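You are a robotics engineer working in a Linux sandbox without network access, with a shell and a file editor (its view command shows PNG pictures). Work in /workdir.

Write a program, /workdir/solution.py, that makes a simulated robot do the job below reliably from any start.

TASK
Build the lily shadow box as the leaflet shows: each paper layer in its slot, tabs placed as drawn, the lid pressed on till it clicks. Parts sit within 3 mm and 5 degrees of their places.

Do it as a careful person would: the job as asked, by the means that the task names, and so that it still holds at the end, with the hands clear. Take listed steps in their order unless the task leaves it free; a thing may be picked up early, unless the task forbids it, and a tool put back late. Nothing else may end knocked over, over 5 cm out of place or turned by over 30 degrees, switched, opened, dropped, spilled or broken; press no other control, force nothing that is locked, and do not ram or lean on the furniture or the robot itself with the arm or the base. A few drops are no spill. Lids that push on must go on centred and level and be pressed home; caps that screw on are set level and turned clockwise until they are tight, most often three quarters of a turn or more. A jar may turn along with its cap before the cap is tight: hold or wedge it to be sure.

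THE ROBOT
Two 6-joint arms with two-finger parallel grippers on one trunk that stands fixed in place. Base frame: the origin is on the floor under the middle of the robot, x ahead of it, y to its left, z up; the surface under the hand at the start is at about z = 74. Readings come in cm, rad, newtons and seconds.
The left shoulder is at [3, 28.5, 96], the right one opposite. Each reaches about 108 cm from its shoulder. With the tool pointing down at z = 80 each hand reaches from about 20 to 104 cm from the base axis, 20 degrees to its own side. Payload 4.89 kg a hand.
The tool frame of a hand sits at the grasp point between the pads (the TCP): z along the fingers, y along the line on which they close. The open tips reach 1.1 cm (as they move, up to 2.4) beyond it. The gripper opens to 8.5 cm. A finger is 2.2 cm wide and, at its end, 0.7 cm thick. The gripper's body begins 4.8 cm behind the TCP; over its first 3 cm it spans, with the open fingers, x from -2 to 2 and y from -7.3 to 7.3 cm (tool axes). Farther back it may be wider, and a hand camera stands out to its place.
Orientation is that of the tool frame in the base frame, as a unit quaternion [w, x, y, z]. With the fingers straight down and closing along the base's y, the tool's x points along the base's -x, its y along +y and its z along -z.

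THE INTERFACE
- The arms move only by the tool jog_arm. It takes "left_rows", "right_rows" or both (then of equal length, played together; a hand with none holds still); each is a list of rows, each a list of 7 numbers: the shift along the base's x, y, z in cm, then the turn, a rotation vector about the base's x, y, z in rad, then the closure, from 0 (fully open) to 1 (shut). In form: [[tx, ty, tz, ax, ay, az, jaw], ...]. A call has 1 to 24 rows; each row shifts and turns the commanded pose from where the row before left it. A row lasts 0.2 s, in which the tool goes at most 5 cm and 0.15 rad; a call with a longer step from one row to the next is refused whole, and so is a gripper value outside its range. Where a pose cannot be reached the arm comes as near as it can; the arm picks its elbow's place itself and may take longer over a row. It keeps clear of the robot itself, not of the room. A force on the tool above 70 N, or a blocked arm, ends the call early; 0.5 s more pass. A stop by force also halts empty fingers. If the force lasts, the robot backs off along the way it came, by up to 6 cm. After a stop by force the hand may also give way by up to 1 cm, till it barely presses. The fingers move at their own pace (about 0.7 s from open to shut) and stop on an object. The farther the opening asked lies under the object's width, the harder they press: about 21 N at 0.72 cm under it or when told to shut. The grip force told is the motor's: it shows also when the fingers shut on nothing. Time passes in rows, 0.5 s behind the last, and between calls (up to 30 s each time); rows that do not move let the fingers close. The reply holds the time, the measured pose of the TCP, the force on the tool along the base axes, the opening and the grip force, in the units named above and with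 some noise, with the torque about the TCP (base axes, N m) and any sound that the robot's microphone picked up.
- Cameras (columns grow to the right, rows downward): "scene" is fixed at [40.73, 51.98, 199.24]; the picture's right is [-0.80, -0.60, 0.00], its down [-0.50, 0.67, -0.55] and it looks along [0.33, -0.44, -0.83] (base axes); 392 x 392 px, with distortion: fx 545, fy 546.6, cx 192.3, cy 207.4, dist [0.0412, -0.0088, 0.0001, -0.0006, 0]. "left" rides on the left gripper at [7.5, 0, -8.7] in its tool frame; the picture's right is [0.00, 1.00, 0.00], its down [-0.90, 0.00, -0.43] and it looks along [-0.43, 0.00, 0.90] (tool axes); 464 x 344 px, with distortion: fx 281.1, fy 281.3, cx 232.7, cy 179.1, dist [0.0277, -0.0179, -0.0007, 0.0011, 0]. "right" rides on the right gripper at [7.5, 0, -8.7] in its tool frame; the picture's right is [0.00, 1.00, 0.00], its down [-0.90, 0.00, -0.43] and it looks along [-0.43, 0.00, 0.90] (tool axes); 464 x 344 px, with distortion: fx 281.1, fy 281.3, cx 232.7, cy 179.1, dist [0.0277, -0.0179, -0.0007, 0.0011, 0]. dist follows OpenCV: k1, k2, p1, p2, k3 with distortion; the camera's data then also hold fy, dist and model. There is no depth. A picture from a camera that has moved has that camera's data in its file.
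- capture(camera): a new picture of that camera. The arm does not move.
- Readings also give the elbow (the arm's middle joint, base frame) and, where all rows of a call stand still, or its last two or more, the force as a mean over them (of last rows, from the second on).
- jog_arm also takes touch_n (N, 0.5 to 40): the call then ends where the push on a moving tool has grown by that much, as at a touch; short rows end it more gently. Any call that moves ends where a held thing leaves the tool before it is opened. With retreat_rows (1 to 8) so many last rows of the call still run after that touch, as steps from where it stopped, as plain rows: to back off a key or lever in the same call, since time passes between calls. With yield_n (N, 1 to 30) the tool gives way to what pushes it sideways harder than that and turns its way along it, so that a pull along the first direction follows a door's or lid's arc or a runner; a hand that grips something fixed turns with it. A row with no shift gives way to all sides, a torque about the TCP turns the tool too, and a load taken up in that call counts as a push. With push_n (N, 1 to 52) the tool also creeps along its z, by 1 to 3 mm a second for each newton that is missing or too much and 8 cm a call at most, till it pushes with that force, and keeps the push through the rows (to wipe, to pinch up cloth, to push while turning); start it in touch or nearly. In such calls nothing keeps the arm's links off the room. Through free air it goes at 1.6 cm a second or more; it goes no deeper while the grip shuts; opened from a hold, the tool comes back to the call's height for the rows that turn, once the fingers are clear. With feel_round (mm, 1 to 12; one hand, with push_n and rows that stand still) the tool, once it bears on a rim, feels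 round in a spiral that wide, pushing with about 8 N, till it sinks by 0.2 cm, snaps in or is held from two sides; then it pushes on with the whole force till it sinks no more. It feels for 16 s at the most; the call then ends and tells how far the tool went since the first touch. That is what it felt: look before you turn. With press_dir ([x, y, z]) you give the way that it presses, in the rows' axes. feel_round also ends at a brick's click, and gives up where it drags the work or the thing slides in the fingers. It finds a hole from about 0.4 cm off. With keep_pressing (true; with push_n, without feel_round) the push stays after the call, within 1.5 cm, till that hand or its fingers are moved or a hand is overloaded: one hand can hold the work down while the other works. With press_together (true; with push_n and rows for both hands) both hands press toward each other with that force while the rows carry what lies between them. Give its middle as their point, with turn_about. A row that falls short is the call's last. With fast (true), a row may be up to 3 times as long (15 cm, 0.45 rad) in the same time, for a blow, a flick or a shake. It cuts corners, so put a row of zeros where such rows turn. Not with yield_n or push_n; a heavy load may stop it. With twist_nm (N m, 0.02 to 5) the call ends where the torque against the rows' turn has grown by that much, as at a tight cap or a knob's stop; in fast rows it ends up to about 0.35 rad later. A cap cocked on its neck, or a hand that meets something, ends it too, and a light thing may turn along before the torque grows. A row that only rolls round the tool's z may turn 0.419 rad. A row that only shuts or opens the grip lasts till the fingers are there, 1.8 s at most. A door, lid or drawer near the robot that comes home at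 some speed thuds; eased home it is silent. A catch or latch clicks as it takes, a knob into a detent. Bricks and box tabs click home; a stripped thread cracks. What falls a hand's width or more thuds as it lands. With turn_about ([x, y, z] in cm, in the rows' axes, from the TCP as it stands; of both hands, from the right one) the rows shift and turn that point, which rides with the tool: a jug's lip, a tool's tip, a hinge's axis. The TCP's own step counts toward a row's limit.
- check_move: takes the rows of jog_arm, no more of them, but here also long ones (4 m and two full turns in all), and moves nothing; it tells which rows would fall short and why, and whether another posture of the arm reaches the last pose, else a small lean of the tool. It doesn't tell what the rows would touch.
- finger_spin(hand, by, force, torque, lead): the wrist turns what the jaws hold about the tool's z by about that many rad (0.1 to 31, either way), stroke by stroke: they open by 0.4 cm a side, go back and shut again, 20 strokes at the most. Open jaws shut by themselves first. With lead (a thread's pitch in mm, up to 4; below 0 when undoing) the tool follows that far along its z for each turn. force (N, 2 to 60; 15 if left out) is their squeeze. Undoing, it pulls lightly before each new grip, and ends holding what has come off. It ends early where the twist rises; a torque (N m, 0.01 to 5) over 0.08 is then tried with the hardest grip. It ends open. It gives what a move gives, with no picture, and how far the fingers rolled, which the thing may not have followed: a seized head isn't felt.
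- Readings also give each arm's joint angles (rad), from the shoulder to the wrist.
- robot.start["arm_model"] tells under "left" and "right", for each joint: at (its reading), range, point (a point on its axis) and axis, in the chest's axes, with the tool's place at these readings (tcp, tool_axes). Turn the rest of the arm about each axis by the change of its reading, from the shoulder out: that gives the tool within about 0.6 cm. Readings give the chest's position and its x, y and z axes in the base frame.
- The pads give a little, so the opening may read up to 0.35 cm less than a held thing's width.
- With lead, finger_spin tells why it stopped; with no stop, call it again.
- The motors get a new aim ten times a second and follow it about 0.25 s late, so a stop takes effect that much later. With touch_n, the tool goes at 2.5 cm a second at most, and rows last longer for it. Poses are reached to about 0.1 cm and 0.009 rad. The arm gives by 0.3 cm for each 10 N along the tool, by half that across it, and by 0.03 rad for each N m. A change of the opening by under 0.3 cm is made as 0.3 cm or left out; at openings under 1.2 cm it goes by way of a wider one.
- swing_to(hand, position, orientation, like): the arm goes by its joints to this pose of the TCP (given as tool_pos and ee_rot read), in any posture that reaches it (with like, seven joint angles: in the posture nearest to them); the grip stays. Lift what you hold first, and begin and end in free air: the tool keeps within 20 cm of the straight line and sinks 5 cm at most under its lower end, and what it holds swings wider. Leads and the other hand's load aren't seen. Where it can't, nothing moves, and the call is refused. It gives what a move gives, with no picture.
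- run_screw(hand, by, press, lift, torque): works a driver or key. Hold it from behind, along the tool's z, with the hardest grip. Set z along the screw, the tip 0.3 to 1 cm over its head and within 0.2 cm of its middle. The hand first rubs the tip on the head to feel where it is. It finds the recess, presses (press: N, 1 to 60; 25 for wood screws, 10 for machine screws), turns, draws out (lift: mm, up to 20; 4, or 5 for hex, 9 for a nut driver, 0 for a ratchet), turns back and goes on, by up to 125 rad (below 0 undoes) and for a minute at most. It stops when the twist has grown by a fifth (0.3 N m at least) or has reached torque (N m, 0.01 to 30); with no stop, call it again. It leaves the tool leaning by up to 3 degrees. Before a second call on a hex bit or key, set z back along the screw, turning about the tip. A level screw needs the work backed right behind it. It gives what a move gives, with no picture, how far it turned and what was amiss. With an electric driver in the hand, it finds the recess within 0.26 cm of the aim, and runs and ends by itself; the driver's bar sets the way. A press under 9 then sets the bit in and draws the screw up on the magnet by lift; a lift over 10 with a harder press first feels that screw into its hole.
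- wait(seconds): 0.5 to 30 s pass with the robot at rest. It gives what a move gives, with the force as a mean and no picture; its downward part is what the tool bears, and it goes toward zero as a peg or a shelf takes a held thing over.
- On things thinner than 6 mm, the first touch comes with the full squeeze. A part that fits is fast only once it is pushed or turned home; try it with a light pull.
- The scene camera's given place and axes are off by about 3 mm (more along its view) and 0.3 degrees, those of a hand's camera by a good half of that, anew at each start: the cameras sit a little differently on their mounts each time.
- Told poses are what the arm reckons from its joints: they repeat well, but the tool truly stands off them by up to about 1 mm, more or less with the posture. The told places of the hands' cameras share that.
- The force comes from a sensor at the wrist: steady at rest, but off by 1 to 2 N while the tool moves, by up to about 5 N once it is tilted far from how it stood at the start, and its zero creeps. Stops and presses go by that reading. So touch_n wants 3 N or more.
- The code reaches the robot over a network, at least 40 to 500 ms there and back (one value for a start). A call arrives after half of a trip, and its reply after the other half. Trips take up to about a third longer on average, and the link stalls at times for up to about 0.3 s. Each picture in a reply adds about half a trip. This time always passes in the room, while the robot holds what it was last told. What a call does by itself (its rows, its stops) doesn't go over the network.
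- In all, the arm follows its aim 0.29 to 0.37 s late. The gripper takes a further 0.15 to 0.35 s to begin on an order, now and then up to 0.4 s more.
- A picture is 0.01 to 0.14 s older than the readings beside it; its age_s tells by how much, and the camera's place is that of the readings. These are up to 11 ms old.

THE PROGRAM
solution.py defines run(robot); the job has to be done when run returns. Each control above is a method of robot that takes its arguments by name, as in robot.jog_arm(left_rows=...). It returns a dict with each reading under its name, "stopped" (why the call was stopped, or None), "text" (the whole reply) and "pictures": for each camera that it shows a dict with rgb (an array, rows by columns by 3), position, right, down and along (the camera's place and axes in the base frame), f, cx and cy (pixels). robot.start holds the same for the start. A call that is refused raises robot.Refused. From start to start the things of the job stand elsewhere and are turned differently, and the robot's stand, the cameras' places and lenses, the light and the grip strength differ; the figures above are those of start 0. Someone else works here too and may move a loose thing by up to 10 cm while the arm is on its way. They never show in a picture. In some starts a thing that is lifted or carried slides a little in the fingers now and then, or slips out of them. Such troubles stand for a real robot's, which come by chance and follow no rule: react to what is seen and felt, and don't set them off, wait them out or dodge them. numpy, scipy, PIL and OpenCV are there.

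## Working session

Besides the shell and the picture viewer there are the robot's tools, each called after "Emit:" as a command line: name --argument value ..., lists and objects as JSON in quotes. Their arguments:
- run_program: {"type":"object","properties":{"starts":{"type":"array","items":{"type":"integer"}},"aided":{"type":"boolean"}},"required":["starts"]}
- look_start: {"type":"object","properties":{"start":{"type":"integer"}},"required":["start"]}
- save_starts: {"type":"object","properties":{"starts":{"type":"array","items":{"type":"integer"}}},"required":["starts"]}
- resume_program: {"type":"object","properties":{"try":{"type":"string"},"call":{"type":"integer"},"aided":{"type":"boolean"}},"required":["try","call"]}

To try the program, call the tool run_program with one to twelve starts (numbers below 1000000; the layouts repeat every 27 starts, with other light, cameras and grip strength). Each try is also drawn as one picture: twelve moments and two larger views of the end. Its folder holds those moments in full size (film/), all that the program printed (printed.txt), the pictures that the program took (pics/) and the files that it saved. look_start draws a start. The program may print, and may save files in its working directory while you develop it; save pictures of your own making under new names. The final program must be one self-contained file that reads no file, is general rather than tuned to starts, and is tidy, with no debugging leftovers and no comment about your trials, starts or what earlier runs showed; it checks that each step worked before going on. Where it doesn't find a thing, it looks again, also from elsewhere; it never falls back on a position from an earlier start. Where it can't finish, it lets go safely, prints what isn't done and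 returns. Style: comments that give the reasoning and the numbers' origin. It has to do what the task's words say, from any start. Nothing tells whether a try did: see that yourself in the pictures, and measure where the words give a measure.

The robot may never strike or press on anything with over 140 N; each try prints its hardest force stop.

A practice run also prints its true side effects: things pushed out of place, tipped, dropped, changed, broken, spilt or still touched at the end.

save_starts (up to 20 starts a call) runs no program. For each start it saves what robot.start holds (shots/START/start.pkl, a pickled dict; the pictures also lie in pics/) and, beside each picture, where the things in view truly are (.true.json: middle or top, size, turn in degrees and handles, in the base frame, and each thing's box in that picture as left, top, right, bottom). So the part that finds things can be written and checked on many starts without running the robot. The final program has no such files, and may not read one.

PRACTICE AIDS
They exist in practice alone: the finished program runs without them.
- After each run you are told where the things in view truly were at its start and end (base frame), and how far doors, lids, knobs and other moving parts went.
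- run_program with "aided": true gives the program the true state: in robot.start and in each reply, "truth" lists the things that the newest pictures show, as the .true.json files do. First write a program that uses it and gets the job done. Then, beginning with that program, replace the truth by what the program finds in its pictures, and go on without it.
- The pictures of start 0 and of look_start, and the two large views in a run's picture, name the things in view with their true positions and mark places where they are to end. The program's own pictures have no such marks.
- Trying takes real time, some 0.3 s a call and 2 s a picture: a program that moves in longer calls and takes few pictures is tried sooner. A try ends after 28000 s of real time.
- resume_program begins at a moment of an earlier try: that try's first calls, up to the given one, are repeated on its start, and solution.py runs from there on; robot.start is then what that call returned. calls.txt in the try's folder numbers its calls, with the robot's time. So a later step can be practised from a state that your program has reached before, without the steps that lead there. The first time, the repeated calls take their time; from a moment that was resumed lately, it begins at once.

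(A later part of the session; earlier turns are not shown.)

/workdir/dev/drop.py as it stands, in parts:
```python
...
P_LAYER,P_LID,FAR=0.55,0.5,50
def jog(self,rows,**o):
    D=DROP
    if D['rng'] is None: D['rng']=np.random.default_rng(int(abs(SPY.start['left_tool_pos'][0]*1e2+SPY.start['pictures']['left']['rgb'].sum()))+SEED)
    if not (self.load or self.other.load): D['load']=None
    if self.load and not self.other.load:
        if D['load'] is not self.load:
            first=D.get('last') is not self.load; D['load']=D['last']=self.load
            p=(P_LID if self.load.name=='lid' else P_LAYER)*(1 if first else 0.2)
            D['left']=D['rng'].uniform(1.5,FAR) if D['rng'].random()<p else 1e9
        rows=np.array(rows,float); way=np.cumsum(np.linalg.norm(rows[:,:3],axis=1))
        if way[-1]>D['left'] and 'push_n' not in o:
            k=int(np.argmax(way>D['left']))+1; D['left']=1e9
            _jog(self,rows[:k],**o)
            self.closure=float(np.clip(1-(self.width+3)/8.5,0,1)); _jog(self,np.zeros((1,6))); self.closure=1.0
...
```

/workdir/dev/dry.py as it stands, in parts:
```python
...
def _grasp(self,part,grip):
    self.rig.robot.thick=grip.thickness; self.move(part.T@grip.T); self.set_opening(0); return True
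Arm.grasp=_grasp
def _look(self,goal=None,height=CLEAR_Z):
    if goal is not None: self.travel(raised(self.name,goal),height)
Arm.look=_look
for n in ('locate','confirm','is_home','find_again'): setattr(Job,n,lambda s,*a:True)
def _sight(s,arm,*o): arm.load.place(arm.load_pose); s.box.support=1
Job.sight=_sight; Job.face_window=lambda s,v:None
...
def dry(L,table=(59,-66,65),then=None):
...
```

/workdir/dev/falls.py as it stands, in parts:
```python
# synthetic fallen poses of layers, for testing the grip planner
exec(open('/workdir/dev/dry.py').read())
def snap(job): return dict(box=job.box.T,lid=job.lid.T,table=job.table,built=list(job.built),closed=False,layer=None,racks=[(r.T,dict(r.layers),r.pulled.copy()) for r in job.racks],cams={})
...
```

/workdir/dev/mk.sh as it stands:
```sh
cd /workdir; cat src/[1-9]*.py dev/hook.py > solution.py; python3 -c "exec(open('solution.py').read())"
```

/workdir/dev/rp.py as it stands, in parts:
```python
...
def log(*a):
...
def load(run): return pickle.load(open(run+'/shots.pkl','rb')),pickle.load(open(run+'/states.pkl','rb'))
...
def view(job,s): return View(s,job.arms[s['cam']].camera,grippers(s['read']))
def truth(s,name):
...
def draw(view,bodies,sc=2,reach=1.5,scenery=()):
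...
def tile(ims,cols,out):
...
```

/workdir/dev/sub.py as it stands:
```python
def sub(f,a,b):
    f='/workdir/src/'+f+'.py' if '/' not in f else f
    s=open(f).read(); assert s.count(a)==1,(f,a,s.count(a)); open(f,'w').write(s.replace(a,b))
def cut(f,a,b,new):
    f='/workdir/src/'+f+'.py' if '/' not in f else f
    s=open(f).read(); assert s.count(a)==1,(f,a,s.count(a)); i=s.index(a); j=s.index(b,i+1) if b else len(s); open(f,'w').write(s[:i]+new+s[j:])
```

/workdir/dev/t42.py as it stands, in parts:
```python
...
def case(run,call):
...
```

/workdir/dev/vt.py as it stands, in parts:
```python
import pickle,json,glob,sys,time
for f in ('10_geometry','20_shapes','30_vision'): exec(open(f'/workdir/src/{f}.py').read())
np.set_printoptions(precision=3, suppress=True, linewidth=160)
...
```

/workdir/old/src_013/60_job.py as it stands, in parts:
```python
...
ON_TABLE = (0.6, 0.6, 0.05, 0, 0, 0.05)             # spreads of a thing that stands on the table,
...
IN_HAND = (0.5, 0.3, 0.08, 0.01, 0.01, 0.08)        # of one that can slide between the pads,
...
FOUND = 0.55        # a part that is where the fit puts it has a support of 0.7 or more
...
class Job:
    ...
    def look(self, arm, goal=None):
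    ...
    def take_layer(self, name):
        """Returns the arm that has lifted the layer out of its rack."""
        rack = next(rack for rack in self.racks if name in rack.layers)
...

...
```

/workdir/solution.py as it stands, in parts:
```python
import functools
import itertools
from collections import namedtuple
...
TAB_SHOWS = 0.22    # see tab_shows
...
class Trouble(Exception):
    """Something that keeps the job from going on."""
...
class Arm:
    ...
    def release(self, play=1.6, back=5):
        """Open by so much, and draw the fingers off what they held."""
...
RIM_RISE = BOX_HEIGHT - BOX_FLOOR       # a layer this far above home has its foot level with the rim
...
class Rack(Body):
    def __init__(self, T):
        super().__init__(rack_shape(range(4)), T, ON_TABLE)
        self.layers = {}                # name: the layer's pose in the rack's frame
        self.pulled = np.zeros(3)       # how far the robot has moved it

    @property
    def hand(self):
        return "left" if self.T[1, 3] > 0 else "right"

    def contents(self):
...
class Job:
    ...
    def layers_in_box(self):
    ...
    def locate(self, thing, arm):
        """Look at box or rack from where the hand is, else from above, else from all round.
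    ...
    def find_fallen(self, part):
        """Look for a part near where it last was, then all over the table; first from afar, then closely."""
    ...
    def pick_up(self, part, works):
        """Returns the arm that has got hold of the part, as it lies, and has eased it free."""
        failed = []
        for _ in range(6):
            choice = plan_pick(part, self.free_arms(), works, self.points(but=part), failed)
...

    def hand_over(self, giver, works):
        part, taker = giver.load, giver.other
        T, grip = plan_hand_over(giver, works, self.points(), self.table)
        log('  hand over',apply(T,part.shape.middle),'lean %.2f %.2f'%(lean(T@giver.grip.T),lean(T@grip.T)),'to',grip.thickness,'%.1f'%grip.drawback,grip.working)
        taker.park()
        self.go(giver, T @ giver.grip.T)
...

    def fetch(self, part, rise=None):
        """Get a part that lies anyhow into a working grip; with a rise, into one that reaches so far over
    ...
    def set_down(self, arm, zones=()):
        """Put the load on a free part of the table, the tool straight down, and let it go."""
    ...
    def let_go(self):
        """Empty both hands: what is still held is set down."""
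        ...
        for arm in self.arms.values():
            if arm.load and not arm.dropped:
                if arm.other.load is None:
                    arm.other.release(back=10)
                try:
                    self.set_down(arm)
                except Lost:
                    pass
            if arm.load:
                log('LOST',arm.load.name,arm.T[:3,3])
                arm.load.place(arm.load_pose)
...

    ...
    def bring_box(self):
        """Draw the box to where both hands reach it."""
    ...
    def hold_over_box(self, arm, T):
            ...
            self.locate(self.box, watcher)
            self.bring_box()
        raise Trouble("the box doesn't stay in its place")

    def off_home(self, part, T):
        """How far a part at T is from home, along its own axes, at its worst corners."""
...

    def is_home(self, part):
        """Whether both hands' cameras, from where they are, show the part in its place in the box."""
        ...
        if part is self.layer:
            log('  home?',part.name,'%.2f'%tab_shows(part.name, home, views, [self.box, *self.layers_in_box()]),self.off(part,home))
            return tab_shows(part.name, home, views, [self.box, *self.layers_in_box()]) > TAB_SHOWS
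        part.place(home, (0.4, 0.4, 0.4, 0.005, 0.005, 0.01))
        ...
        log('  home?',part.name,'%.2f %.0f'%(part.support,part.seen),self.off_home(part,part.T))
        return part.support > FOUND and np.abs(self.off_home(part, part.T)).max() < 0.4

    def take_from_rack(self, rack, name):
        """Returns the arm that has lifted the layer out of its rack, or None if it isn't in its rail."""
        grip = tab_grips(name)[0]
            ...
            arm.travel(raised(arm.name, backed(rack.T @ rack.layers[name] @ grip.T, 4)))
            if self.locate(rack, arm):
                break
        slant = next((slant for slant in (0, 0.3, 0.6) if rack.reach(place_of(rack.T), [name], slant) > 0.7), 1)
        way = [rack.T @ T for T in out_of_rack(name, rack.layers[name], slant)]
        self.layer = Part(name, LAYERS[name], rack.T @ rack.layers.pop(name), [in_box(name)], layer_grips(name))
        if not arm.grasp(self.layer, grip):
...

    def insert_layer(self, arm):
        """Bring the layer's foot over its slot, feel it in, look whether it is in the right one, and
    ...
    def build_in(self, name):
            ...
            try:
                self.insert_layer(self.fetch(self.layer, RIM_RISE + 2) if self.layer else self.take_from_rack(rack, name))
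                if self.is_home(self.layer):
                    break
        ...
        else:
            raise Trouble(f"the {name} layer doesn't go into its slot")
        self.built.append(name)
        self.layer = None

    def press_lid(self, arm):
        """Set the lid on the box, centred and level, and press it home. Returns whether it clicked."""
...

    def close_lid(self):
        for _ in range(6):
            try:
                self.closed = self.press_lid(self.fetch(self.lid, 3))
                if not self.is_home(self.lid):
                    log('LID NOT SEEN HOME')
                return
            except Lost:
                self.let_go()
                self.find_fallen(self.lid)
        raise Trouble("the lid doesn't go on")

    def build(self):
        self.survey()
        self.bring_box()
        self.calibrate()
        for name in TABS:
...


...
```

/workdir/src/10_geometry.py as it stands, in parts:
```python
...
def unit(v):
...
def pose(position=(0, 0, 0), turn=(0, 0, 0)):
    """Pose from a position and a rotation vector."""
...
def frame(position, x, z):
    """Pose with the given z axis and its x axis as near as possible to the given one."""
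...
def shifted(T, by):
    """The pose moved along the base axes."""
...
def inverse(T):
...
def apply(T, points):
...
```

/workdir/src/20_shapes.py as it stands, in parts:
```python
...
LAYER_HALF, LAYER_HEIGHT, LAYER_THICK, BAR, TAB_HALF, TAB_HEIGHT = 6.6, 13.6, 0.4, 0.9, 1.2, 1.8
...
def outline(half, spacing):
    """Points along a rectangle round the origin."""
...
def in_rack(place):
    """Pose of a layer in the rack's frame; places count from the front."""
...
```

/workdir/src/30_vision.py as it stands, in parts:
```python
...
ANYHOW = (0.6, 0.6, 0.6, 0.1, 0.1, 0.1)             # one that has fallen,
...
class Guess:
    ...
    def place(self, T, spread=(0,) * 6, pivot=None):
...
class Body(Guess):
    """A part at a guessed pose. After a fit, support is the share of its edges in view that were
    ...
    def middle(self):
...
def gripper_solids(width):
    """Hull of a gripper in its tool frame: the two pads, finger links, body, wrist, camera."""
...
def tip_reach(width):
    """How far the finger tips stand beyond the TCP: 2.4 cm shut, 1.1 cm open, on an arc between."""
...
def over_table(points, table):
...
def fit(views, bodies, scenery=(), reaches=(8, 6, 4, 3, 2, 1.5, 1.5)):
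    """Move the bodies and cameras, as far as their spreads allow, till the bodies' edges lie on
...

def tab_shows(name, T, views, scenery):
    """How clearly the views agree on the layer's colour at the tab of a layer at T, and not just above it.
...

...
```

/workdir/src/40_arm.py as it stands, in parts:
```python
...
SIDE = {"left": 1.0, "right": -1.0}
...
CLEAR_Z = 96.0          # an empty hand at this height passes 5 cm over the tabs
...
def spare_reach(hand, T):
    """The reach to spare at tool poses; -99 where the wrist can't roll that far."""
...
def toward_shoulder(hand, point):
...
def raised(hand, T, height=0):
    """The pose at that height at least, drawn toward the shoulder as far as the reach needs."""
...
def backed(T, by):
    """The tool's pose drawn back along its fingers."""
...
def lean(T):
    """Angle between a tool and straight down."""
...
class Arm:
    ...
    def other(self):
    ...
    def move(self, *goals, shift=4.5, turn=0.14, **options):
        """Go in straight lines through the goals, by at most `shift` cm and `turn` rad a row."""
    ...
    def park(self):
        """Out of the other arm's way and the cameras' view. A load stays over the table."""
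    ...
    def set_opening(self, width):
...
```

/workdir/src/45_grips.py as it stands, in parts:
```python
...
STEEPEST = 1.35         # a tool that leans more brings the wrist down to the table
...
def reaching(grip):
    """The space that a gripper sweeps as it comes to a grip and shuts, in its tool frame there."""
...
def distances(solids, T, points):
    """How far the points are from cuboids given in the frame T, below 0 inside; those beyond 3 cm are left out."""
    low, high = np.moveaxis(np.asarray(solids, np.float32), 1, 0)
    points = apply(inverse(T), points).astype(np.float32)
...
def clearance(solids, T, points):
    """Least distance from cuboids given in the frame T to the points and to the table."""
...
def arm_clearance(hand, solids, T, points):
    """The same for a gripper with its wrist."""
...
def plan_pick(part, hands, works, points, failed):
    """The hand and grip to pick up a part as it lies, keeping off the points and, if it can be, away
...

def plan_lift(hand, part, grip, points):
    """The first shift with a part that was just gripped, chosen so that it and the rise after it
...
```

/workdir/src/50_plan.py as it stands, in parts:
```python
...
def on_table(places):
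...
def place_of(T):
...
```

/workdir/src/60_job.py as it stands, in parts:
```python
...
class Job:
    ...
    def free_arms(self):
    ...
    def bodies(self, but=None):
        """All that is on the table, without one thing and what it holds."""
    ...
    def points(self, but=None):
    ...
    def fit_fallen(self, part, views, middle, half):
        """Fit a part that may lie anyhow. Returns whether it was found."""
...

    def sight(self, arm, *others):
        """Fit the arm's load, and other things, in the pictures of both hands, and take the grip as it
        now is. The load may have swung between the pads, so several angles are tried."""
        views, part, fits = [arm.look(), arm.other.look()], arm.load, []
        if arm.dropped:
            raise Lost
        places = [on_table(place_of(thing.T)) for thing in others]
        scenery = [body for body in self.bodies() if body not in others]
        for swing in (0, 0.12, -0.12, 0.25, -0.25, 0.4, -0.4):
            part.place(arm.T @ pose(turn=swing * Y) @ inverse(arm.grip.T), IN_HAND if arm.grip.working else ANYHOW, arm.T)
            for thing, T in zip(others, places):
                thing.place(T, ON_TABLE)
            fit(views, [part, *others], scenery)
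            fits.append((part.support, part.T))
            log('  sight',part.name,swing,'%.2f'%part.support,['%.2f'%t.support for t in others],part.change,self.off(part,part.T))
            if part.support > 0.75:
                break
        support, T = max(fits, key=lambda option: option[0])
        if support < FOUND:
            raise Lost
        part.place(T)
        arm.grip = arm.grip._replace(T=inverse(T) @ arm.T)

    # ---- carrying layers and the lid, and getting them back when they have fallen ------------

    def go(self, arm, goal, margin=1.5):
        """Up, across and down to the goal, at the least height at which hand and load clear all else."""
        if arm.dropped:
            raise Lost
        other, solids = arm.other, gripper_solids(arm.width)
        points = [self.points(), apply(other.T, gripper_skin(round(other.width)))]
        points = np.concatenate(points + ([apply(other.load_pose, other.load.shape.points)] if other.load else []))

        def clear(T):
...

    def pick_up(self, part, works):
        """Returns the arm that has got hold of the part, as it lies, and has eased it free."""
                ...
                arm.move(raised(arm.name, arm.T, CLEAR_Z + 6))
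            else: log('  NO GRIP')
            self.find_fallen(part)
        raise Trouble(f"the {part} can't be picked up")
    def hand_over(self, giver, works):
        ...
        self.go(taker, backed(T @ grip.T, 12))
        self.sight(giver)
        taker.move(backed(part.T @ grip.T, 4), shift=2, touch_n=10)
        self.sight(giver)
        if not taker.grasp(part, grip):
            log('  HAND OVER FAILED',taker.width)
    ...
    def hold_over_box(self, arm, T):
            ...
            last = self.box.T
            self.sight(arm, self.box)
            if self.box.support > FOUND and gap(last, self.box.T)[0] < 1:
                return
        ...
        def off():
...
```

```bash
cd /workdir; cat > /tmp/p.py <<'EOF'
exec(open('/workdir/dev/t42.py').read())
job,part,works=case('018_start4',264); points=job.points(but=part)
print(part.T, place_of(job.racks[0].T), place_of(job.racks[1].T), place_of(job.box.T))
rows=[]
for hand in SIDE:
  for grip in part.grips:
    T=part.T@grip.T
    if grip.thickness>0.5 or lean(T)>STEEPEST: continue
    sp=min(spare_reach(hand,U) for U in (T,backed(T,6),shifted(T,3*Z)))
    solids=reaching(grip); c=clearance(solids,T,points); 
    if sp>-8 and c>-0.6:
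        solids[:2,1,2]-=0.6
        rows.append((round(c,2),hand,round(float(sp),1),round(float(lean(T)),2),grip.T[:3,3].round(1).tolist(),[round(float(arm_clearance(hand,solids,U,points)),2) for U in [T,*(raised(hand,shifted(backed(T,6),r*Z)) for r in (2,9))]],[round(float(clearance([s],T,points)),1) for s in solids]))
rows.sort(key=lambda r:-min(r[5]))
for r in rows[:14]: print(*r)
EOF
python3 /tmp/p.py | sed 's/np.float32//g'
```

```text
[[ 0.35  0.1   0.93 89.3 ]
 [-0.08  0.99 -0.08 33.45]
 [-0.93 -0.05  0.36 80.2 ]
 [ 0.    0.    0.    1.  ]] [ 74.09 -25.96  -1.39] [83.61 26.63 -1.65] [73.18  1.88  1.58]
-0.19 left 17.9 0.74 [-7.6, -10.8, 0.0] [-0.12, 3.0, 3.0] [-0.1, 0.2, 0.6, 0.9, 1.2, 1.7, 1.8, 3.0, 2.8]
-0.19 left 17.9 0.74 [-7.6, -10.8, 0.0] [-0.12, 3.0, 3.0] [0.2, -0.1, 0.9, 0.6, 1.7, 1.2, 1.8, 3.0, 3.0]
-0.2 left 15.9 0.44 [-7.6, -12.8, 0.0] [-0.12, 3.0, 3.0] [-0.1, 0.2, 0.9, 1.1, 3.0, 3.0, 3.0, 3.0, 3.0]
-0.2 left 15.9 0.44 [-7.6, -12.8, 0.0] [-0.12, 3.0, 3.0] [0.2, -0.1, 1.1, 0.9, 3.0, 3.0, 3.0, 3.0, 3.0]
-0.2 left 13.3 0.65 [-7.6, -13.5, 0.0] [-0.12, 3.0, 3.0] [-0.1, 0.2, 0.6, 1.1, 3.0, 3.0, 3.0, 3.0, 3.0]
-0.2 left 13.3 0.65 [-7.6, -13.5, 0.0] [-0.12, 3.0, 3.0] [0.2, -0.1, 1.1, 0.6, 3.0, 3.0, 3.0, 3.0, 3.0]
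-0.2 right -0.5 0.44 [-7.6, -12.8, 0.0] [-0.12, 3.0, 3.0] [-0.1, 0.2, 0.9, 1.1, 3.0, 3.0, 3.0, 3.0, 3.0]
-0.2 right -0.5 0.44 [-7.6, -12.8, 0.0] [-0.12, 3.0, 3.0] [0.2, -0.1, 1.1, 0.9, 3.0, 3.0, 3.0, 3.0, 3.0]
-0.2 right 3.5 0.65 [-7.6, -13.5, 0.0] [-0.12, 3.0, 3.0] [-0.1, 0.2, 0.6, 1.1, 3.0, 3.0, 3.0, 3.0, 3.0]
-0.2 right 3.5 0.65 [-7.6, -13.5, 0.0] [-0.12, 3.0, 3.0] [0.2, -0.1, 1.1, 0.6, 3.0, 3.0, 3.0, 3.0, 3.0]
-0.13 left 13.6 1.0 [-7.4, -1.4, 0.0] [-0.13, 3.0, 3.0] [-0.1, -0.0, 0.7, 0.6, 2.1, 2.1, 3.0, 3.0, 3.0]
-0.13 left 13.6 1.0 [-7.4, -1.4, 0.0] [-0.13, 3.0, 3.0] [-0.0, -0.1, 0.6, 0.7, 2.1, 2.1, 3.0, 3.0, 3.0]
-0.14 left 16.9 0.74 [-7.6, -1.9, 0.0] [-0.13, 3.0, 3.0] [-0.1, 0.0, 0.7, 0.8, 2.3, 2.3, 3.0, 3.0, 3.0]
-0.14 left 16.9 0.74 [-7.6, -1.9, 0.0] [-0.13, 3.0, 3.0] [0.0, -0.1, 0.8, 0.7, 2.3, 2.3, 3.0, 3.0, 3.0]
```

```bash
cd /workdir; python3 - <<'EOF'
s=open('/tmp/p.py').read()
s=s.replace("print(part.T, place","""S,ST=load('runs/018_start4'); k=next(s for n,s in ST if s['call']==226)['shots']; V=[view(job,x) for x in S[k:k+8]]
part.place(job.racks[1].T@in_rack(3)); VERB[0]=1; job.fit_fallen(part,V,part.middle[:2],(26,26)); print(truth(S[k+7],'teal'))
ch=plan_pick(part,job.arms,works,points,[]); print(ch and (ch[0],ch[1].thickness,ch[1].drawback,ch[1].T[:3,3],lean(part.T@ch[1].T)))
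tile([draw(v,[part],1,scenery=job.bodies(but=part)) for v in V[2:]],3,'view/a.png')
print(part.T, place""").replace('rows[:14]','rows[:14:2]')
open('/tmp/p.py','w').write(s)
EOF
python3 /tmp/p.py | sed 's/np.float32//g' | cut -c1-170
```

```text
  in slot? teal 1 0.00 [71.83  1.87 81.79]
     cand 0.40 sup 0.75 seen 707 overlap 6 True [88.34 26.47 81.19]
     cand 0.35 sup 0.64 seen 610 overlap 9 True [88.75 27.26 80.22]
     cand 0.35 sup 0.69 seen 901 overlap 7 True [88.22 26.27 81.4 ]
     cand 0.30 sup 0.69 seen 900 overlap 19 True [88.19 26.26 81.41]
     cand 0.25 sup 0.76 seen 695 overlap 28 True [88.58 25.68 80.03]
     cand 0.22 sup 0.40 seen 487 overlap 13 False [88.17 26.01 79.11]
     cand 0.22 sup 0.55 seen 427 overlap 21 False [88.86 25.35 79.56]
     cand 0.22 sup 0.60 seen 563 overlap 40 True [88.64 26.02 80.14]
     cand 0.00 sup 0.07 seen 51 overlap 0 True [92.68 26.14 81.32]
     cand 0.00 sup 0.56 seen 221 overlap 56 False [71.01  2.05 82.17]
  fallen teal 1.15 sup 0.75 [88.34 26.47 81.19] [88.34 26.47 81.19]
{'name': 'teal paper layer', 'centre': [88.3, 26.2, 81.2], 'size': [13.2, 0.4, 13.6], 'yaw': -95.0, 'tilt': 21, 'foot_top_z': [74.8, 87.6]}
('left', 0.4, np.float64(0.75), array([-2.29,  1.3 , -0.  ]), np.float64(0.44499925751052305))
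[[ 0.09 -0.36  0.93 85.86]
 [ 1.    0.04 -0.08 26.7 ]
 [-0.    0.93  0.37 87.52]
 [ 0.    0.    0.    1.  ]] [ 74.09 -25.96  -1.39] [83.61 26.63 -1.65] [73.18  1.88  1.58]
0.16 left 17.0 0.44 [-2.3, 1.3, -0.0] [0.58, 3.0, 3.0] [0.6, 0.6, 1.4, 0.8, 3.0, 3.0, 3.0, 3.0, 3.0]
0.16 right -2.5 0.44 [-2.3, 1.3, -0.0] [0.58, 3.0, 3.0] [0.6, 0.6, 1.4, 0.8, 3.0, 3.0, 3.0, 3.0, 3.0]
0.5 left 18.4 0.37 [-1.7, 1.6, 0.0] [0.56, 3.0, 3.0] [0.7, 0.6, 1.5, 0.6, 3.0, 3.0, 3.0, 3.0, 3.0]
0.5 right -6.9 0.37 [-1.7, 1.6, 0.0] [0.56, 3.0, 3.0] [0.7, 0.6, 1.5, 0.6, 3.0, 3.0, 3.0, 3.0, 3.0]
0.14 left 18.3 0.37 [-1.7, 1.1, 0.0] [0.26, 3.0, 3.0] [0.6, 0.6, 1.4, 0.3, 2.6, 2.6, 3.0, 3.0, 3.0]
0.14 right -7.0 0.37 [-1.7, 1.1, 0.0] [0.26, 3.0, 3.0] [0.6, 0.6, 1.4, 0.3, 2.6, 2.6, 3.0, 3.0, 3.0]
0.23 left 3.3 1.3 [7.6, -8.5, 0.0] [0.23, 3.0, 3.0] [0.3, 1.7, 0.2, 2.2, 2.2, 2.3, 3.0, 3.0, 3.0]
```

```bash
cd /workdir; cat > /tmp/e5.py <<'EOF'
exec(open('/workdir/dev/sub.py').read())
sub('45_grips','''def plan_lift(hand''','''def plan_rake(part, hands, points, table):
    """Ways to draw a lying part along by shut finger tips that are set just inside its rim, 0.35 cm
    under its upper face: [(hand, tool pose, shift)], first those to free places near the robot."""
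    low, high = part.shape.solids[0]
    centre, options = apply(part.T, (low + high) / 2), []
    solids = gripper_solids(0)
    solids[:2, 1, 2] -= 1
    for side in outline((0.34, 0.34), 0.5):
        spot = apply(part.T, (low + high) / 2 + (high - low) * (*side, np.copysign(0.5, part.T[2, 2]))) - 0.35 * Z
        way = 8 * unit((spot - centre) * (1, 1, 0))
        rub = sum((distances(part.shape.pieces, shifted(part.T, t * way + 0.1 * Z), points) < 0).sum() for t in (0.3, 0.6, 1))
        for hand, tilt, sign in itertools.product(hands, (0, 0.35, 0.7), (1, -1)):
            away = -toward_shoulder(hand, spot)
            z = away * np.sin(tilt) - Z * np.cos(tilt)
            T = frame(spot + 0.7 * np.sin(tilt) * Z - tip_reach(0) * z, sign * np.cross(Z, away), z)
            poses = [shifted(T, by) for by in (4 * Z, 0 * Z, way / 2, way)]
            if (spare_reach(hand, poses).min() > 1 and over_table(apply(shifted(part.T, way), part.shape.points), table).all()
                    and min(arm_clearance(hand, solids, U, points) for U in poses) > 0.3):
                options.append((way[0] + 0.1 * rub + tilt - 0.02 * SIDE[hand] * spot[1], (hand, T, way)))
                break
    return [rake for _, rake in sorted(options, key=lambda option: option[0])]


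def plan_lift(hand''')
sub('60_job','''            else: log('  NO GRIP')
''','''            else:
                self.rake(part, works)
''')
sub('60_job','''    def pick_up(self, part, works):''','''    def rake(self, part, works):
        """Draw a part that no grip reaches to where one does, or at least nearer."""
        hands, points, lying = self.free_arms(), self.points(but=part), part.T

        def helps(rake):
            part.place(shifted(lying, rake[2]))
            return plan_pick(part, hands, works, points, [])

        rakes = plan_rake(part, hands, points, self.table)
        log('  NO GRIP, rakes',len(rakes))
        if rakes:
            hand, T, way = next(filter(helps, rakes), rakes[0])
            log('  rake',hand,T[:3,3],way,'lean %.2f'%lean(T))
            part.place(lying)
            arm = self.arms[hand]
            arm.other.park()
            arm.set_opening(0)
            self.go(arm, shifted(T, 4 * Z))
            arm.move(T, shift=0.5, touch_n=15)
            arm.move(shifted(T, way), shift=1, touch_n=25)
            log('  raked',arm.T[:3,3],arm.force)
            arm.move(raised(hand, arm.T, CLEAR_Z))
            part.place(shifted(lying, way))

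    def pick_up(self, part, works):''')
# sight: report instead of raising; sideways check
cut('60_job','    def sight(self, arm, *others):','    # ---- carrying','''    def sight(self, arm, *others):
        """Fit the arm's load, and other things, in the pictures of both hands, and take the grip as it
        now is. The load may have swung between the pads, so several angles are tried.
        Returns whether the load was made out."""
        views, part, fits = [arm.look(), arm.other.look()], arm.load, []
        if arm.dropped:
            raise Lost
        places = [on_table(place_of(thing.T)) for thing in others]
        scenery = [body for body in self.bodies() if body not in others]
        for swing in (0, 0.12, -0.12, 0.25, -0.25, 0.4, -0.4):
            part.place(arm.T @ pose(turn=swing * Y) @ inverse(arm.grip.T), IN_HAND if arm.grip.working else ANYHOW, arm.T)
            for thing, T in zip(others, places):
                thing.place(T, ON_TABLE)
            fit(views, [part, *others], scenery)
            fits.append((part.support, part.T))
            log('  sight',part.name,swing,'%.2f'%part.support,['%.2f'%t.support for t in others],part.change,self.off(part,part.T))
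            if part.support > 0.75:
                break
        support, T = max(fits, key=lambda option: option[0])
        found = support > FOUND
        if found and support < 0.75 and part is self.layer:
            found = sideways_support(part.shape, T, views, [*scenery, *others]) < support + 0.12
            log('  not sideways',found)
        if found:
            arm.grip = arm.grip._replace(T=inverse(T) @ arm.T)
        part.place(arm.load_pose)
        return found

    def sight_over_box(self, arm):
        if not self.sight(arm, self.box):
            raise Lost

''')
s=open('/workdir/src/60_job.py').read()
s=s.replace('''            self.sight(arm, self.box)
''','''            self.sight_over_box(arm)
''')
open('/workdir/src/60_job.py','w').write(s)
sub('60_job','''        self.sight(giver)
        taker.move(backed(part.T @ grip.T, 4), shift=2, touch_n=10)
        self.sight(giver)
''','''        self.sight(giver)       # both cameras may see it edge-on; then the grip as planned has to do
        taker.move(backed(part.T @ grip.T, 4), shift=2, touch_n=10)
''')
sub('30_vision','''def tab_shows(''','''def sideways_support(shape, T, views, scenery):
    """A layer's frame is nearly square, so it may pass for one at T when it is turned by a quarter."""
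    centre = pose((0, -(LAYER_HEIGHT + TAB_HEIGHT) / 2, 0))
    bodies = [Body(shape, T @ centre @ pose(turn=turn * Z) @ inverse(centre), (0.6, 0.6, 0.1, 0, 0, 0.05), T @ centre)
              for turn in (np.pi / 2, -np.pi / 2)]
    for body in bodies:
        fit(views, [body], scenery)
    return max(body.support for body in bodies)


def tab_shows(''')
EOF
python3 /tmp/e5.py; grep -n "sight" src/60_job.py | cut -c1-100; cat > /tmp/p.py <<'EOF'
exec(open('/workdir/dev/t42.py').read())
for a in (('018_start9',235),('018_start10',377)):
    job,part,works=case(*a); pts=job.points(but=part); L=part.T
    for hand,T,way in plan_rake(part,job.arms,pts,job.table):
        part.place(shifted(L,way)); ch=plan_pick(part,job.arms,works,pts,[])
        print(a,hand,T[:3,3],way,'%.2f'%lean(T),ch and (ch[0],ch[1].thickness))
EOF
python3 /tmp/p.py
```

```text
206:    def sight(self, arm, *others):
221:            log('  sight',part.name,swing,'%.2f'%part.support,['%.2f'%t.support for t in others]
234:    def sight_over_box(self, arm):
235:        if not self.sight(arm, self.box):
319:        self.sight(giver)       # both cameras may see it edge-on; then the grip as planned has 
499:        """Carry the load to T in the box's frame, and sight both. If the box has been moved, fo
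507:            self.sight_over_box(arm)
572:            self.sight_over_box(arm)
580:            self.sight_over_box(arm)
631:                self.sight_over_box(arm)
('018_start9', 235) left [88.79  7.79 77.01] [-7.32 -3.23 -0.  ] 0.00 ('left', 2.4)
('018_start9', 235) left [89.65  4.46 76.86] [-3.32 -7.28 -0.  ] 0.35 None
('018_start10', 377) left [99.66 12.11 76.64] [-6.73 -4.32 -0.  ] 0.35 ('left', 0.9)
('018_start10', 377) left [100.92  19.97  76.68] [-5.04  6.21 -0.  ] 0.35 ('left', 0.9)
```

```bash
cd /workdir; cat > /tmp/e6.py <<'EOF'
exec(open('/workdir/dev/sub.py').read())
sub('10_geometry','import functools\n','import contextlib\nimport functools\n')
sub('60_job','''        self.layers = {}                # name: the layer's pose in the rack's frame
        self.pulled = np.zeros(3)       # how far the robot has moved it

    @property
    def hand(self):
        return "left" if self.T[1, 3] > 0 else "right"
''','''        self.hand = "left" if T[1, 3] > 0 else "right"
        self.layers = {}                # name: the layer's pose in the rack's frame
        self.pulled = np.zeros(3)       # how far the robot has moved it
''')
cut('60_job','''            if arm.load and not arm.dropped:''','''            if arm.load:
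                log('LOST''','''            if arm.load and not arm.dropped:
                with contextlib.suppress(Lost):
                    if not arm.other.load:
                        arm.other.release(back=10)
                    self.set_down(arm)
''')
sub('60_job','''        failed = []
        for _ in range(6):''','''        failed = []
        for _ in range(8):''')
sub('60_job','''        part, taker = giver.load, giver.other
        T, grip''','''        part, taker = giver.load, giver.other
        if taker.load:
            raise Lost
        T, grip''')
sub('60_job','''            self.bring_box()
        raise Trouble("the box doesn't stay''','''            self.bring_box()
            if not arm.load:
                raise Lost
        raise Trouble("the box doesn't stay''')
sub('60_job','''        """Returns the arm that has lifted the layer out of its rack, or None if it isn't in its rail."""''','''        """Returns the arm that has lifted the layer out of its rack."""''')
sub('60_job','''            if self.locate(rack, arm):
                break
''','''            if self.locate(rack, arm):
                break
        else:
            raise Trouble("a rack doesn't stay in its place")
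''')
cut('60_job','    def close_lid(self):','    def build(self):','''    def close_lid(self):
        for _ in range(7):
            clicked = False
            with contextlib.suppress(Lost):
                clicked = self.press_lid(self.fetch(self.lid, 3))
                if clicked and self.is_home(self.lid):
                    break
            self.let_go()
            self.find_fallen(self.lid)
            if clicked and self.lies_home(self.lid):
                break
        else:
            raise Trouble("the lid doesn't go on")
        self.closed = True

''')
sub('60_job','''                return True
        raise Lost

    def lid_holds''','''                break
        return clicked

    def lid_holds''')
cut('60_job','''            try:
                self.insert_layer(''','''        else:
            raise Trouble(f"the {name} layer doesn't''','''            with contextlib.suppress(Lost):
                self.insert_layer(self.fetch(self.layer, RIM_RISE + 2) if self.layer else self.take_from_rack(rack, name))
                if self.is_home(self.layer):
                    break
            self.let_go()
            self.find_fallen(self.layer)
            if self.lies_home(self.layer):
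                break
''')
sub('60_job','''    def is_home(self, part):''','''    def lies_home(self, part):
        return np.abs(self.off_home(part, part.T)).max() < 0.4

    def is_home(self, part):''')
sub('60_job','''        return part.support > FOUND and np.abs(self.off_home(part, part.T)).max() < 0.4''','''        return part.support > FOUND and self.lies_home(part)''')
sub('60_job','''            log('  home?',part.name,'%.2f'%tab_shows(part.name, home, views, [self.box, *self.layers_in_box()]),self.off(part,home))
            return tab_shows(part.name, home, views, [self.box, *self.layers_in_box()]) > TAB_SHOWS''','''            shows = tab_shows(part.name, home, views, [self.box, *self.layers_in_box()])
            log('  home?',part.name,'%.2f'%shows,self.off(part,home))
            return shows > TAB_SHOWS''')
sub('dev/drop.py','''D['left']=D['rng'].uniform(1.5,FAR) if''','''D['left']=D['rng'].uniform(1.5,FAR if D['rng'].random()<0.35 or self.load.name=='lid' else 16) if''')
sub('dev/dry.py','def _sight(s,arm,*o): arm.load.place(arm.load_pose); s.box.support=1','def _sight(s,arm,*o): arm.load.place(arm.load_pose); s.box.support=1; return True')
EOF
python3 /tmp/e6.py; python3 dev/dry.py 0 5; sh dev/mk.sh; (cat dev/drop.py; echo "SEED=1") >> solution.py; cat dev/sum.sh
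```

```text
0 ok box [ 66. -12. -90.] slides ['b37/37'] lid 1 over 0 [] [] 8s
5 ok box [74.  2. 90.] slides ['b21/21', 'r12/12', 'r12/12'] lid 1 over 0 [] [] 7s
for d in "$@"; do echo "=== $d $(cat $d/printed.txt | tail -3)"; grep -E "LOST|DROP|FAILED|NO GRIP|fallen|pick |hand over|set down|NOT SEEN|stopped|go: no|reach|TRUTH (shadow box \[|rack)|in slot\? [a-z]* [0-9]* 0.[2-9]|home\? [a-z]* (-|0.[012])" $d/log.txt | cut -c1-150; done
```

Emit:
run_program --starts '[0,4,9,10,12,13,14,15]' --aided true

```text
start 0: the program ran to its end; ended at 978 s after 458 calls; force stops 0; side effects: shadow red on the floor; picture: runs/019_start0/film.png
truly, at the start (base frame, cm): shadow box middle [85.3, -9.5, 80.4], turned -177.0 degrees; black paper layer middle [79.2, -37.0, 81.6], turned -106.0 degrees; green paper layer middle [76.6, 7.6, 81.6], turned -85.0 degrees; yellow paper layer middle [90.7, -40.4, 81.6], turned -106.0 degrees; red paper layer middle [65.0, 6.5, 81.6], turned -85.0 degrees; pink paper layer middle [84.9, -38.7, 81.6], turned -106.0 degrees; teal paper layer middle [82.5, 8.1, 81.6], turned -85.0 degrees; blue paper layer middle [71.0, 7.1, 81.6], turned -85.0 degrees; cream paper layer middle [73.4, -35.3, 81.6], turned -106.0 degrees; shadow box lid middle [68.2, -13.0, 76.9], turned -69.0 degrees; slotted rack middle [81.8, -37.7, 75.1], turned -106.0 degrees; slotted rack middle [73.8, 7.3, 75.1], turned -85.0 degrees
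truly, at the end (base frame, cm): shadow box middle [66.3, -12.3, 80.4], turned -90.0 degrees; black paper layer middle [79.2, -37.0, 81.6], turned -106.0 degrees; green paper layer middle [74.7, 7.5, 81.6], turned -85.0 degrees; yellow paper layer middle [90.7, -40.4, 81.6], turned -106.0 degrees; red paper layer middle [65.1, 7.4, 0.2], turned -8.0 degrees; pink paper layer middle [66.8, -12.2, 81.8], turned -90.0 degrees; teal paper layer middle [67.7, -12.3, 81.8], turned -90.0 degrees; blue paper layer middle [68.6, -12.3, 81.8], turned -90.0 degrees; cream paper layer middle [69.5, -12.2, 81.8], turned -90.0 degrees; shadow box lid middle [71.0, -54.0, 76.9], turned 0.0 degrees
Not done: the red layer is nowhere to be seen. Not in place: red layer, yellow layer, green layer, black layer, lid.

start 4: the program ran to its end; ended at 1492 s after 726 calls; force stops 0; side effects: shadow green on the floor; picture: runs/019_start4/film.png
truly, at the start (base frame, cm): shadow box middle [88.8, 2.2, 80.4], turned 97.0 degrees; black paper layer middle [71.0, -26.3, 81.6], turned -80.0 degrees; green paper layer middle [86.2, 26.4, 81.6], turned -95.0 degrees; yellow paper layer middle [82.8, -24.1, 81.6], turned -80.0 degrees; red paper layer middle [74.7, 27.3, 81.6], turned -95.0 degrees; pink paper layer middle [76.9, -25.2, 81.6], turned -80.0 degrees; teal paper layer middle [92.2, 25.9, 81.6], turned -95.0 degrees; blue paper layer middle [80.6, 26.8, 81.6], turned -95.0 degrees; cream paper layer middle [65.1, -27.3, 81.6], turned -80.0 degrees; shadow box lid middle [73.1, -4.0, 76.9], turned 81.0 degrees; slotted rack middle [73.7, -25.8, 75.1], turned -80.0 degrees; slotted rack middle [83.4, 26.6, 75.1], turned -95.0 degrees
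truly, at the end (base frame, cm): shadow box middle [73.2, 2.0, 80.4], turned 90.0 degrees; black paper layer middle [71.2, -26.2, 81.6], turned -80.0 degrees; green paper layer middle [36.1, -0.1, 0.2], turned 75.0 degrees; yellow paper layer middle [74.6, 2.0, 81.8], turned 90.0 degrees; red paper layer middle [73.7, 1.9, 81.8], turned 90.0 degrees; pink paper layer middle [72.8, 2.0, 81.8], turned 90.0 degrees; teal paper layer middle [71.9, 1.9, 81.8], turned 90.0 degrees; blue paper layer middle [71.0, 2.0, 81.8], turned 90.0 degrees; cream paper layer middle [70.0, 1.9, 81.8], turned 90.0 degrees; shadow box lid middle [82.4, -44.1, 76.9], turned 0.0 degrees; slotted rack middle [73.7, -25.8, 75.1], turned -80.0 degrees
Not done: the green layer is nowhere to be seen. Not in place: green layer, black layer, lid.

start 9: the program ran to its end; ended at 1453 s after 719 calls; force stops 0; side effects: none; picture: runs/019_start9/film.png
truly, at the start (base frame, cm): shadow box middle [87.4, 5.0, 80.4], turned 162.0 degrees; black paper layer middle [75.9, -16.4, 81.6], turned -122.0 degrees; green paper layer middle [92.7, 25.1, 81.6], turned -96.0 degrees; yellow paper layer middle [86.1, -22.7, 81.6], turned -122.0 degrees; red paper layer middle [81.2, 26.4, 81.6], turned -96.0 degrees; pink paper layer middle [81.0, -19.6, 81.6], turned -122.0 degrees; teal paper layer middle [98.7, 24.4, 81.6], turned -96.0 degrees; blue paper layer middle [87.2, 25.7, 81.6], turned -96.0 degrees; cream paper layer middle [70.8, -13.3, 81.6], turned -122.0 degrees; shadow box lid middle [66.7, 15.3, 76.9], turned -75.0 degrees; slotted rack middle [78.3, -17.9, 75.1], turned -122.0 degrees; slotted rack middle [90.0, 25.4, 75.1], turned -96.0 degrees
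truly, at the end (base frame, cm): shadow box middle [71.6, 5.5, 80.4], turned 90.0 degrees; shadow box lid middle [71.6, 5.5, 88.9], turned 90.0 degrees

start 10: the program ran to its end; ended at 1834 s after 870 calls; force stops 0; side effects: none; picture: runs/019_start10/film.png
truly, at the start (base frame, cm): shadow box middle [83.5, -8.5, 80.4], turned 103.0 degrees; black paper layer middle [80.3, -37.7, 81.6], turned -127.0 degrees; green paper layer middle [91.5, 20.1, 81.6], turned -97.0 degrees; yellow paper layer middle [90.0, -44.8, 81.6], turned -127.0 degrees; red paper layer middle [80.1, 21.5, 81.6], turned -97.0 degrees; pink paper layer middle [85.2, -41.2, 81.6], turned -127.0 degrees; teal paper layer middle [97.5, 19.3, 81.6], turned -97.0 degrees; blue paper layer middle [86.0, 20.8, 81.6], turned -97.0 degrees; cream paper layer middle [75.5, -34.1, 81.6], turned -127.0 degrees; shadow box lid middle [67.3, -4.0, 76.9], turned -89.0 degrees
truly, at the end (base frame, cm): shadow box middle [72.4, 0.1, 80.4], turned 90.0 degrees; shadow box lid middle [72.4, 0.1, 88.9], turned 90.0 degrees

start 12: the program ran to its end; ended at 711 s after 329 calls; force stops 0; side effects: none; picture: runs/019_start12/film.png
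truly, at the start (base frame, cm): shadow box middle [96.5, -7.7, 80.4], turned -33.0 degrees; black paper layer middle [79.2, -26.3, 81.6], turned -96.0 degrees; green paper layer middle [83.0, 22.4, 81.6], turned -109.0 degrees; yellow paper layer middle [91.1, -27.6, 81.6], turned -96.0 degrees; red paper layer middle [72.0, 26.1, 81.6], turned -109.0 degrees; pink paper layer middle [85.2, -27.0, 81.6], turned -96.0 degrees; teal paper layer middle [88.7, 20.5, 81.6], turned -109.0 degrees; blue paper layer middle [77.7, 24.2, 81.6], turned -109.0 degrees; cream paper layer middle [73.2, -25.7, 81.6], turned -96.0 degrees; shadow box lid middle [73.0, -4.3, 76.9], turned 72.0 degrees; slotted rack middle [80.3, 23.3, 75.1], turned -109.0 degrees
truly, at the end (base frame, cm): shadow box middle [72.4, 0.1, 80.4], turned -90.0 degrees; black paper layer middle [79.4, -26.3, 81.6], turned -97.0 degrees; green paper layer middle [83.0, 22.4, 81.6], turned -109.0 degrees; yellow paper layer middle [91.3, -27.7, 81.6], turned -97.0 degrees; red paper layer middle [72.0, 26.1, 81.6], turned -109.0 degrees; pink paper layer middle [85.4, -27.0, 81.6], turned -97.0 degrees; teal paper layer middle [88.7, 20.5, 81.6], turned -109.0 degrees; blue paper layer middle [77.7, 24.2, 81.6], turned -109.0 degrees; cream paper layer middle [64.8, -23.3, 74.4], turned -97.0 degrees; shadow box lid middle [77.7, -46.0, 76.9], turned 0.0 degrees
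Not done: the cream layer can't be picked up. Not in place: cream layer, blue layer, teal layer, pink layer, red layer, yellow layer, green layer, black layer, lid.

start 13: the program ran to its end; ended at 1596 s after 787 calls; force stops 0; side effects: none; picture: runs/019_start13/film.png
truly, at the start (base frame, cm): shadow box middle [92.6, 5.3, 80.4], turned 60.0 degrees; black paper layer middle [79.0, -30.0, 81.6], turned -101.0 degrees; green paper layer middle [77.1, 27.4, 81.6], turned -122.0 degrees; yellow paper layer middle [90.8, -32.2, 81.6], turned -101.0 degrees; red paper layer middle [67.3, 33.6, 81.6], turned -122.0 degrees; pink paper layer middle [84.9, -31.1, 81.6], turned -101.0 degrees; teal paper layer middle [82.2, 24.2, 81.6], turned -122.0 degrees; blue paper layer middle [72.4, 30.4, 81.6], turned -122.0 degrees; cream paper layer middle [73.1, -28.9, 81.6], turned -101.0 degrees; shadow box lid middle [73.7, 2.8, 76.9], turned -102.0 degrees
truly, at the end (base frame, cm): shadow box middle [73.1, 1.8, 80.4], turned 90.0 degrees; black paper layer middle [76.2, 1.8, 81.8], turned 90.0 degrees; green paper layer middle [75.4, 1.9, 81.8], turned 90.0 degrees; yellow paper layer middle [74.5, 1.9, 81.8], turned 90.0 degrees; red paper layer middle [73.6, 1.8, 81.8], turned 90.0 degrees; pink paper layer middle [72.7, 1.8, 81.8], turned 90.0 degrees; teal paper layer middle [71.8, 1.8, 81.8], turned 90.0 degrees; blue paper layer middle [70.8, 1.8, 81.8], turned 90.0 degrees; cream paper layer middle [70.0, 1.8, 81.8], turned 90.0 degrees; shadow box lid middle [86.4, 47.9, 76.9], turned -30.0 degrees; slotted rack middle [74.7, 29.0, 75.1], turned -122.0 degrees
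Not done: the lid doesn't go on. Not in place: lid.

start 14: the program ran to its end; ended at 760 s after 390 calls; force stops 0; side effects: none; picture: runs/019_start14/film.png
truly, at the start (base frame, cm): shadow box middle [91.9, 4.0, 80.4], turned -113.0 degrees; black paper layer middle [79.4, -21.8, 81.6], turned -58.0 degrees; green paper layer middle [78.2, 26.9, 81.6], turned -88.0 degrees; yellow paper layer middle [89.6, -15.5, 81.6], turned -58.0 degrees; red paper layer middle [66.6, 26.6, 81.6], turned -88.0 degrees; pink paper layer middle [84.5, -18.7, 81.6], turned -58.0 degrees; teal paper layer middle [84.2, 27.1, 81.6], turned -88.0 degrees; blue paper layer middle [72.6, 26.7, 81.6], turned -88.0 degrees; cream paper layer middle [74.3, -24.9, 81.6], turned -58.0 degrees; shadow box lid middle [68.0, 7.7, 76.9], turned -103.0 degrees; slotted rack middle [81.8, -20.3, 75.1], turned -58.0 degrees
truly, at the end (base frame, cm): shadow box middle [72.4, 2.1, 80.4], turned -90.0 degrees; black paper layer middle [79.4, -21.8, 81.6], turned -58.0 degrees; green paper layer middle [78.2, 26.9, 81.6], turned -88.0 degrees; yellow paper layer middle [89.6, -15.5, 81.6], turned -58.0 degrees; red paper layer middle [66.6, 26.6, 81.6], turned -88.0 degrees; pink paper layer middle [84.5, -18.6, 81.6], turned -58.0 degrees; teal paper layer middle [84.2, 27.1, 81.6], turned -88.0 degrees; blue paper layer middle [74.6, 2.0, 89.4], turned -119.0 degrees; cream paper layer middle [75.6, 2.1, 81.8], turned -90.0 degrees; shadow box lid middle [72.6, 46.0, 76.9], turned 180.0 degrees
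Not done: the blue layer can't be picked up. Not in place: blue layer, teal layer, pink layer, red layer, yellow layer, green layer, black layer, lid.

start 15: the program ran to its end; ended at 939 s after 526 calls; force stops 0; side effects: none; picture: runs/019_start15/film.png
truly, at the start (base frame, cm): shadow box middle [91.7, -2.4, 80.4], turned 156.0 degrees; black paper layer middle [73.9, -23.6, 81.6], turned -99.0 degrees; green paper layer middle [76.2, 17.3, 81.6], turned -77.0 degrees; yellow paper layer middle [85.7, -25.4, 81.6], turned -99.0 degrees; red paper layer middle [65.0, 14.7, 81.6], turned -77.0 degrees; pink paper layer middle [79.8, -24.5, 81.6], turned -99.0 degrees; teal paper layer middle [82.1, 18.6, 81.6], turned -77.0 degrees; blue paper layer middle [70.8, 16.0, 81.6], turned -77.0 degrees; cream paper layer middle [67.9, -22.7, 81.6], turned -99.0 degrees; shadow box lid middle [69.5, -1.1, 76.9], turned -175.0 degrees; slotted rack middle [76.6, -24.0, 75.1], turned -99.0 degrees; slotted rack middle [73.5, 16.7, 75.1], turned -77.0 degrees
truly, at the end (base frame, cm): shadow box middle [70.7, -3.6, 80.4], turned -90.0 degrees; black paper layer middle [67.5, -3.5, 81.8], turned -90.0 degrees; green paper layer middle [68.5, -3.6, 81.8], turned -90.0 degrees; yellow paper layer middle [69.3, -3.5, 81.8], turned -90.0 degrees; red paper layer middle [70.3, -3.5, 81.8], turned -91.0 degrees; pink paper layer middle [71.1, -3.6, 81.8], turned -90.0 degrees; teal paper layer middle [72.1, -3.6, 81.8], turned -90.0 degrees; blue paper layer middle [73.0, -3.6, 81.8], turned -90.0 degrees; shadow box lid middle [70.7, -3.6, 88.9], turned -90.0 degrees
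```

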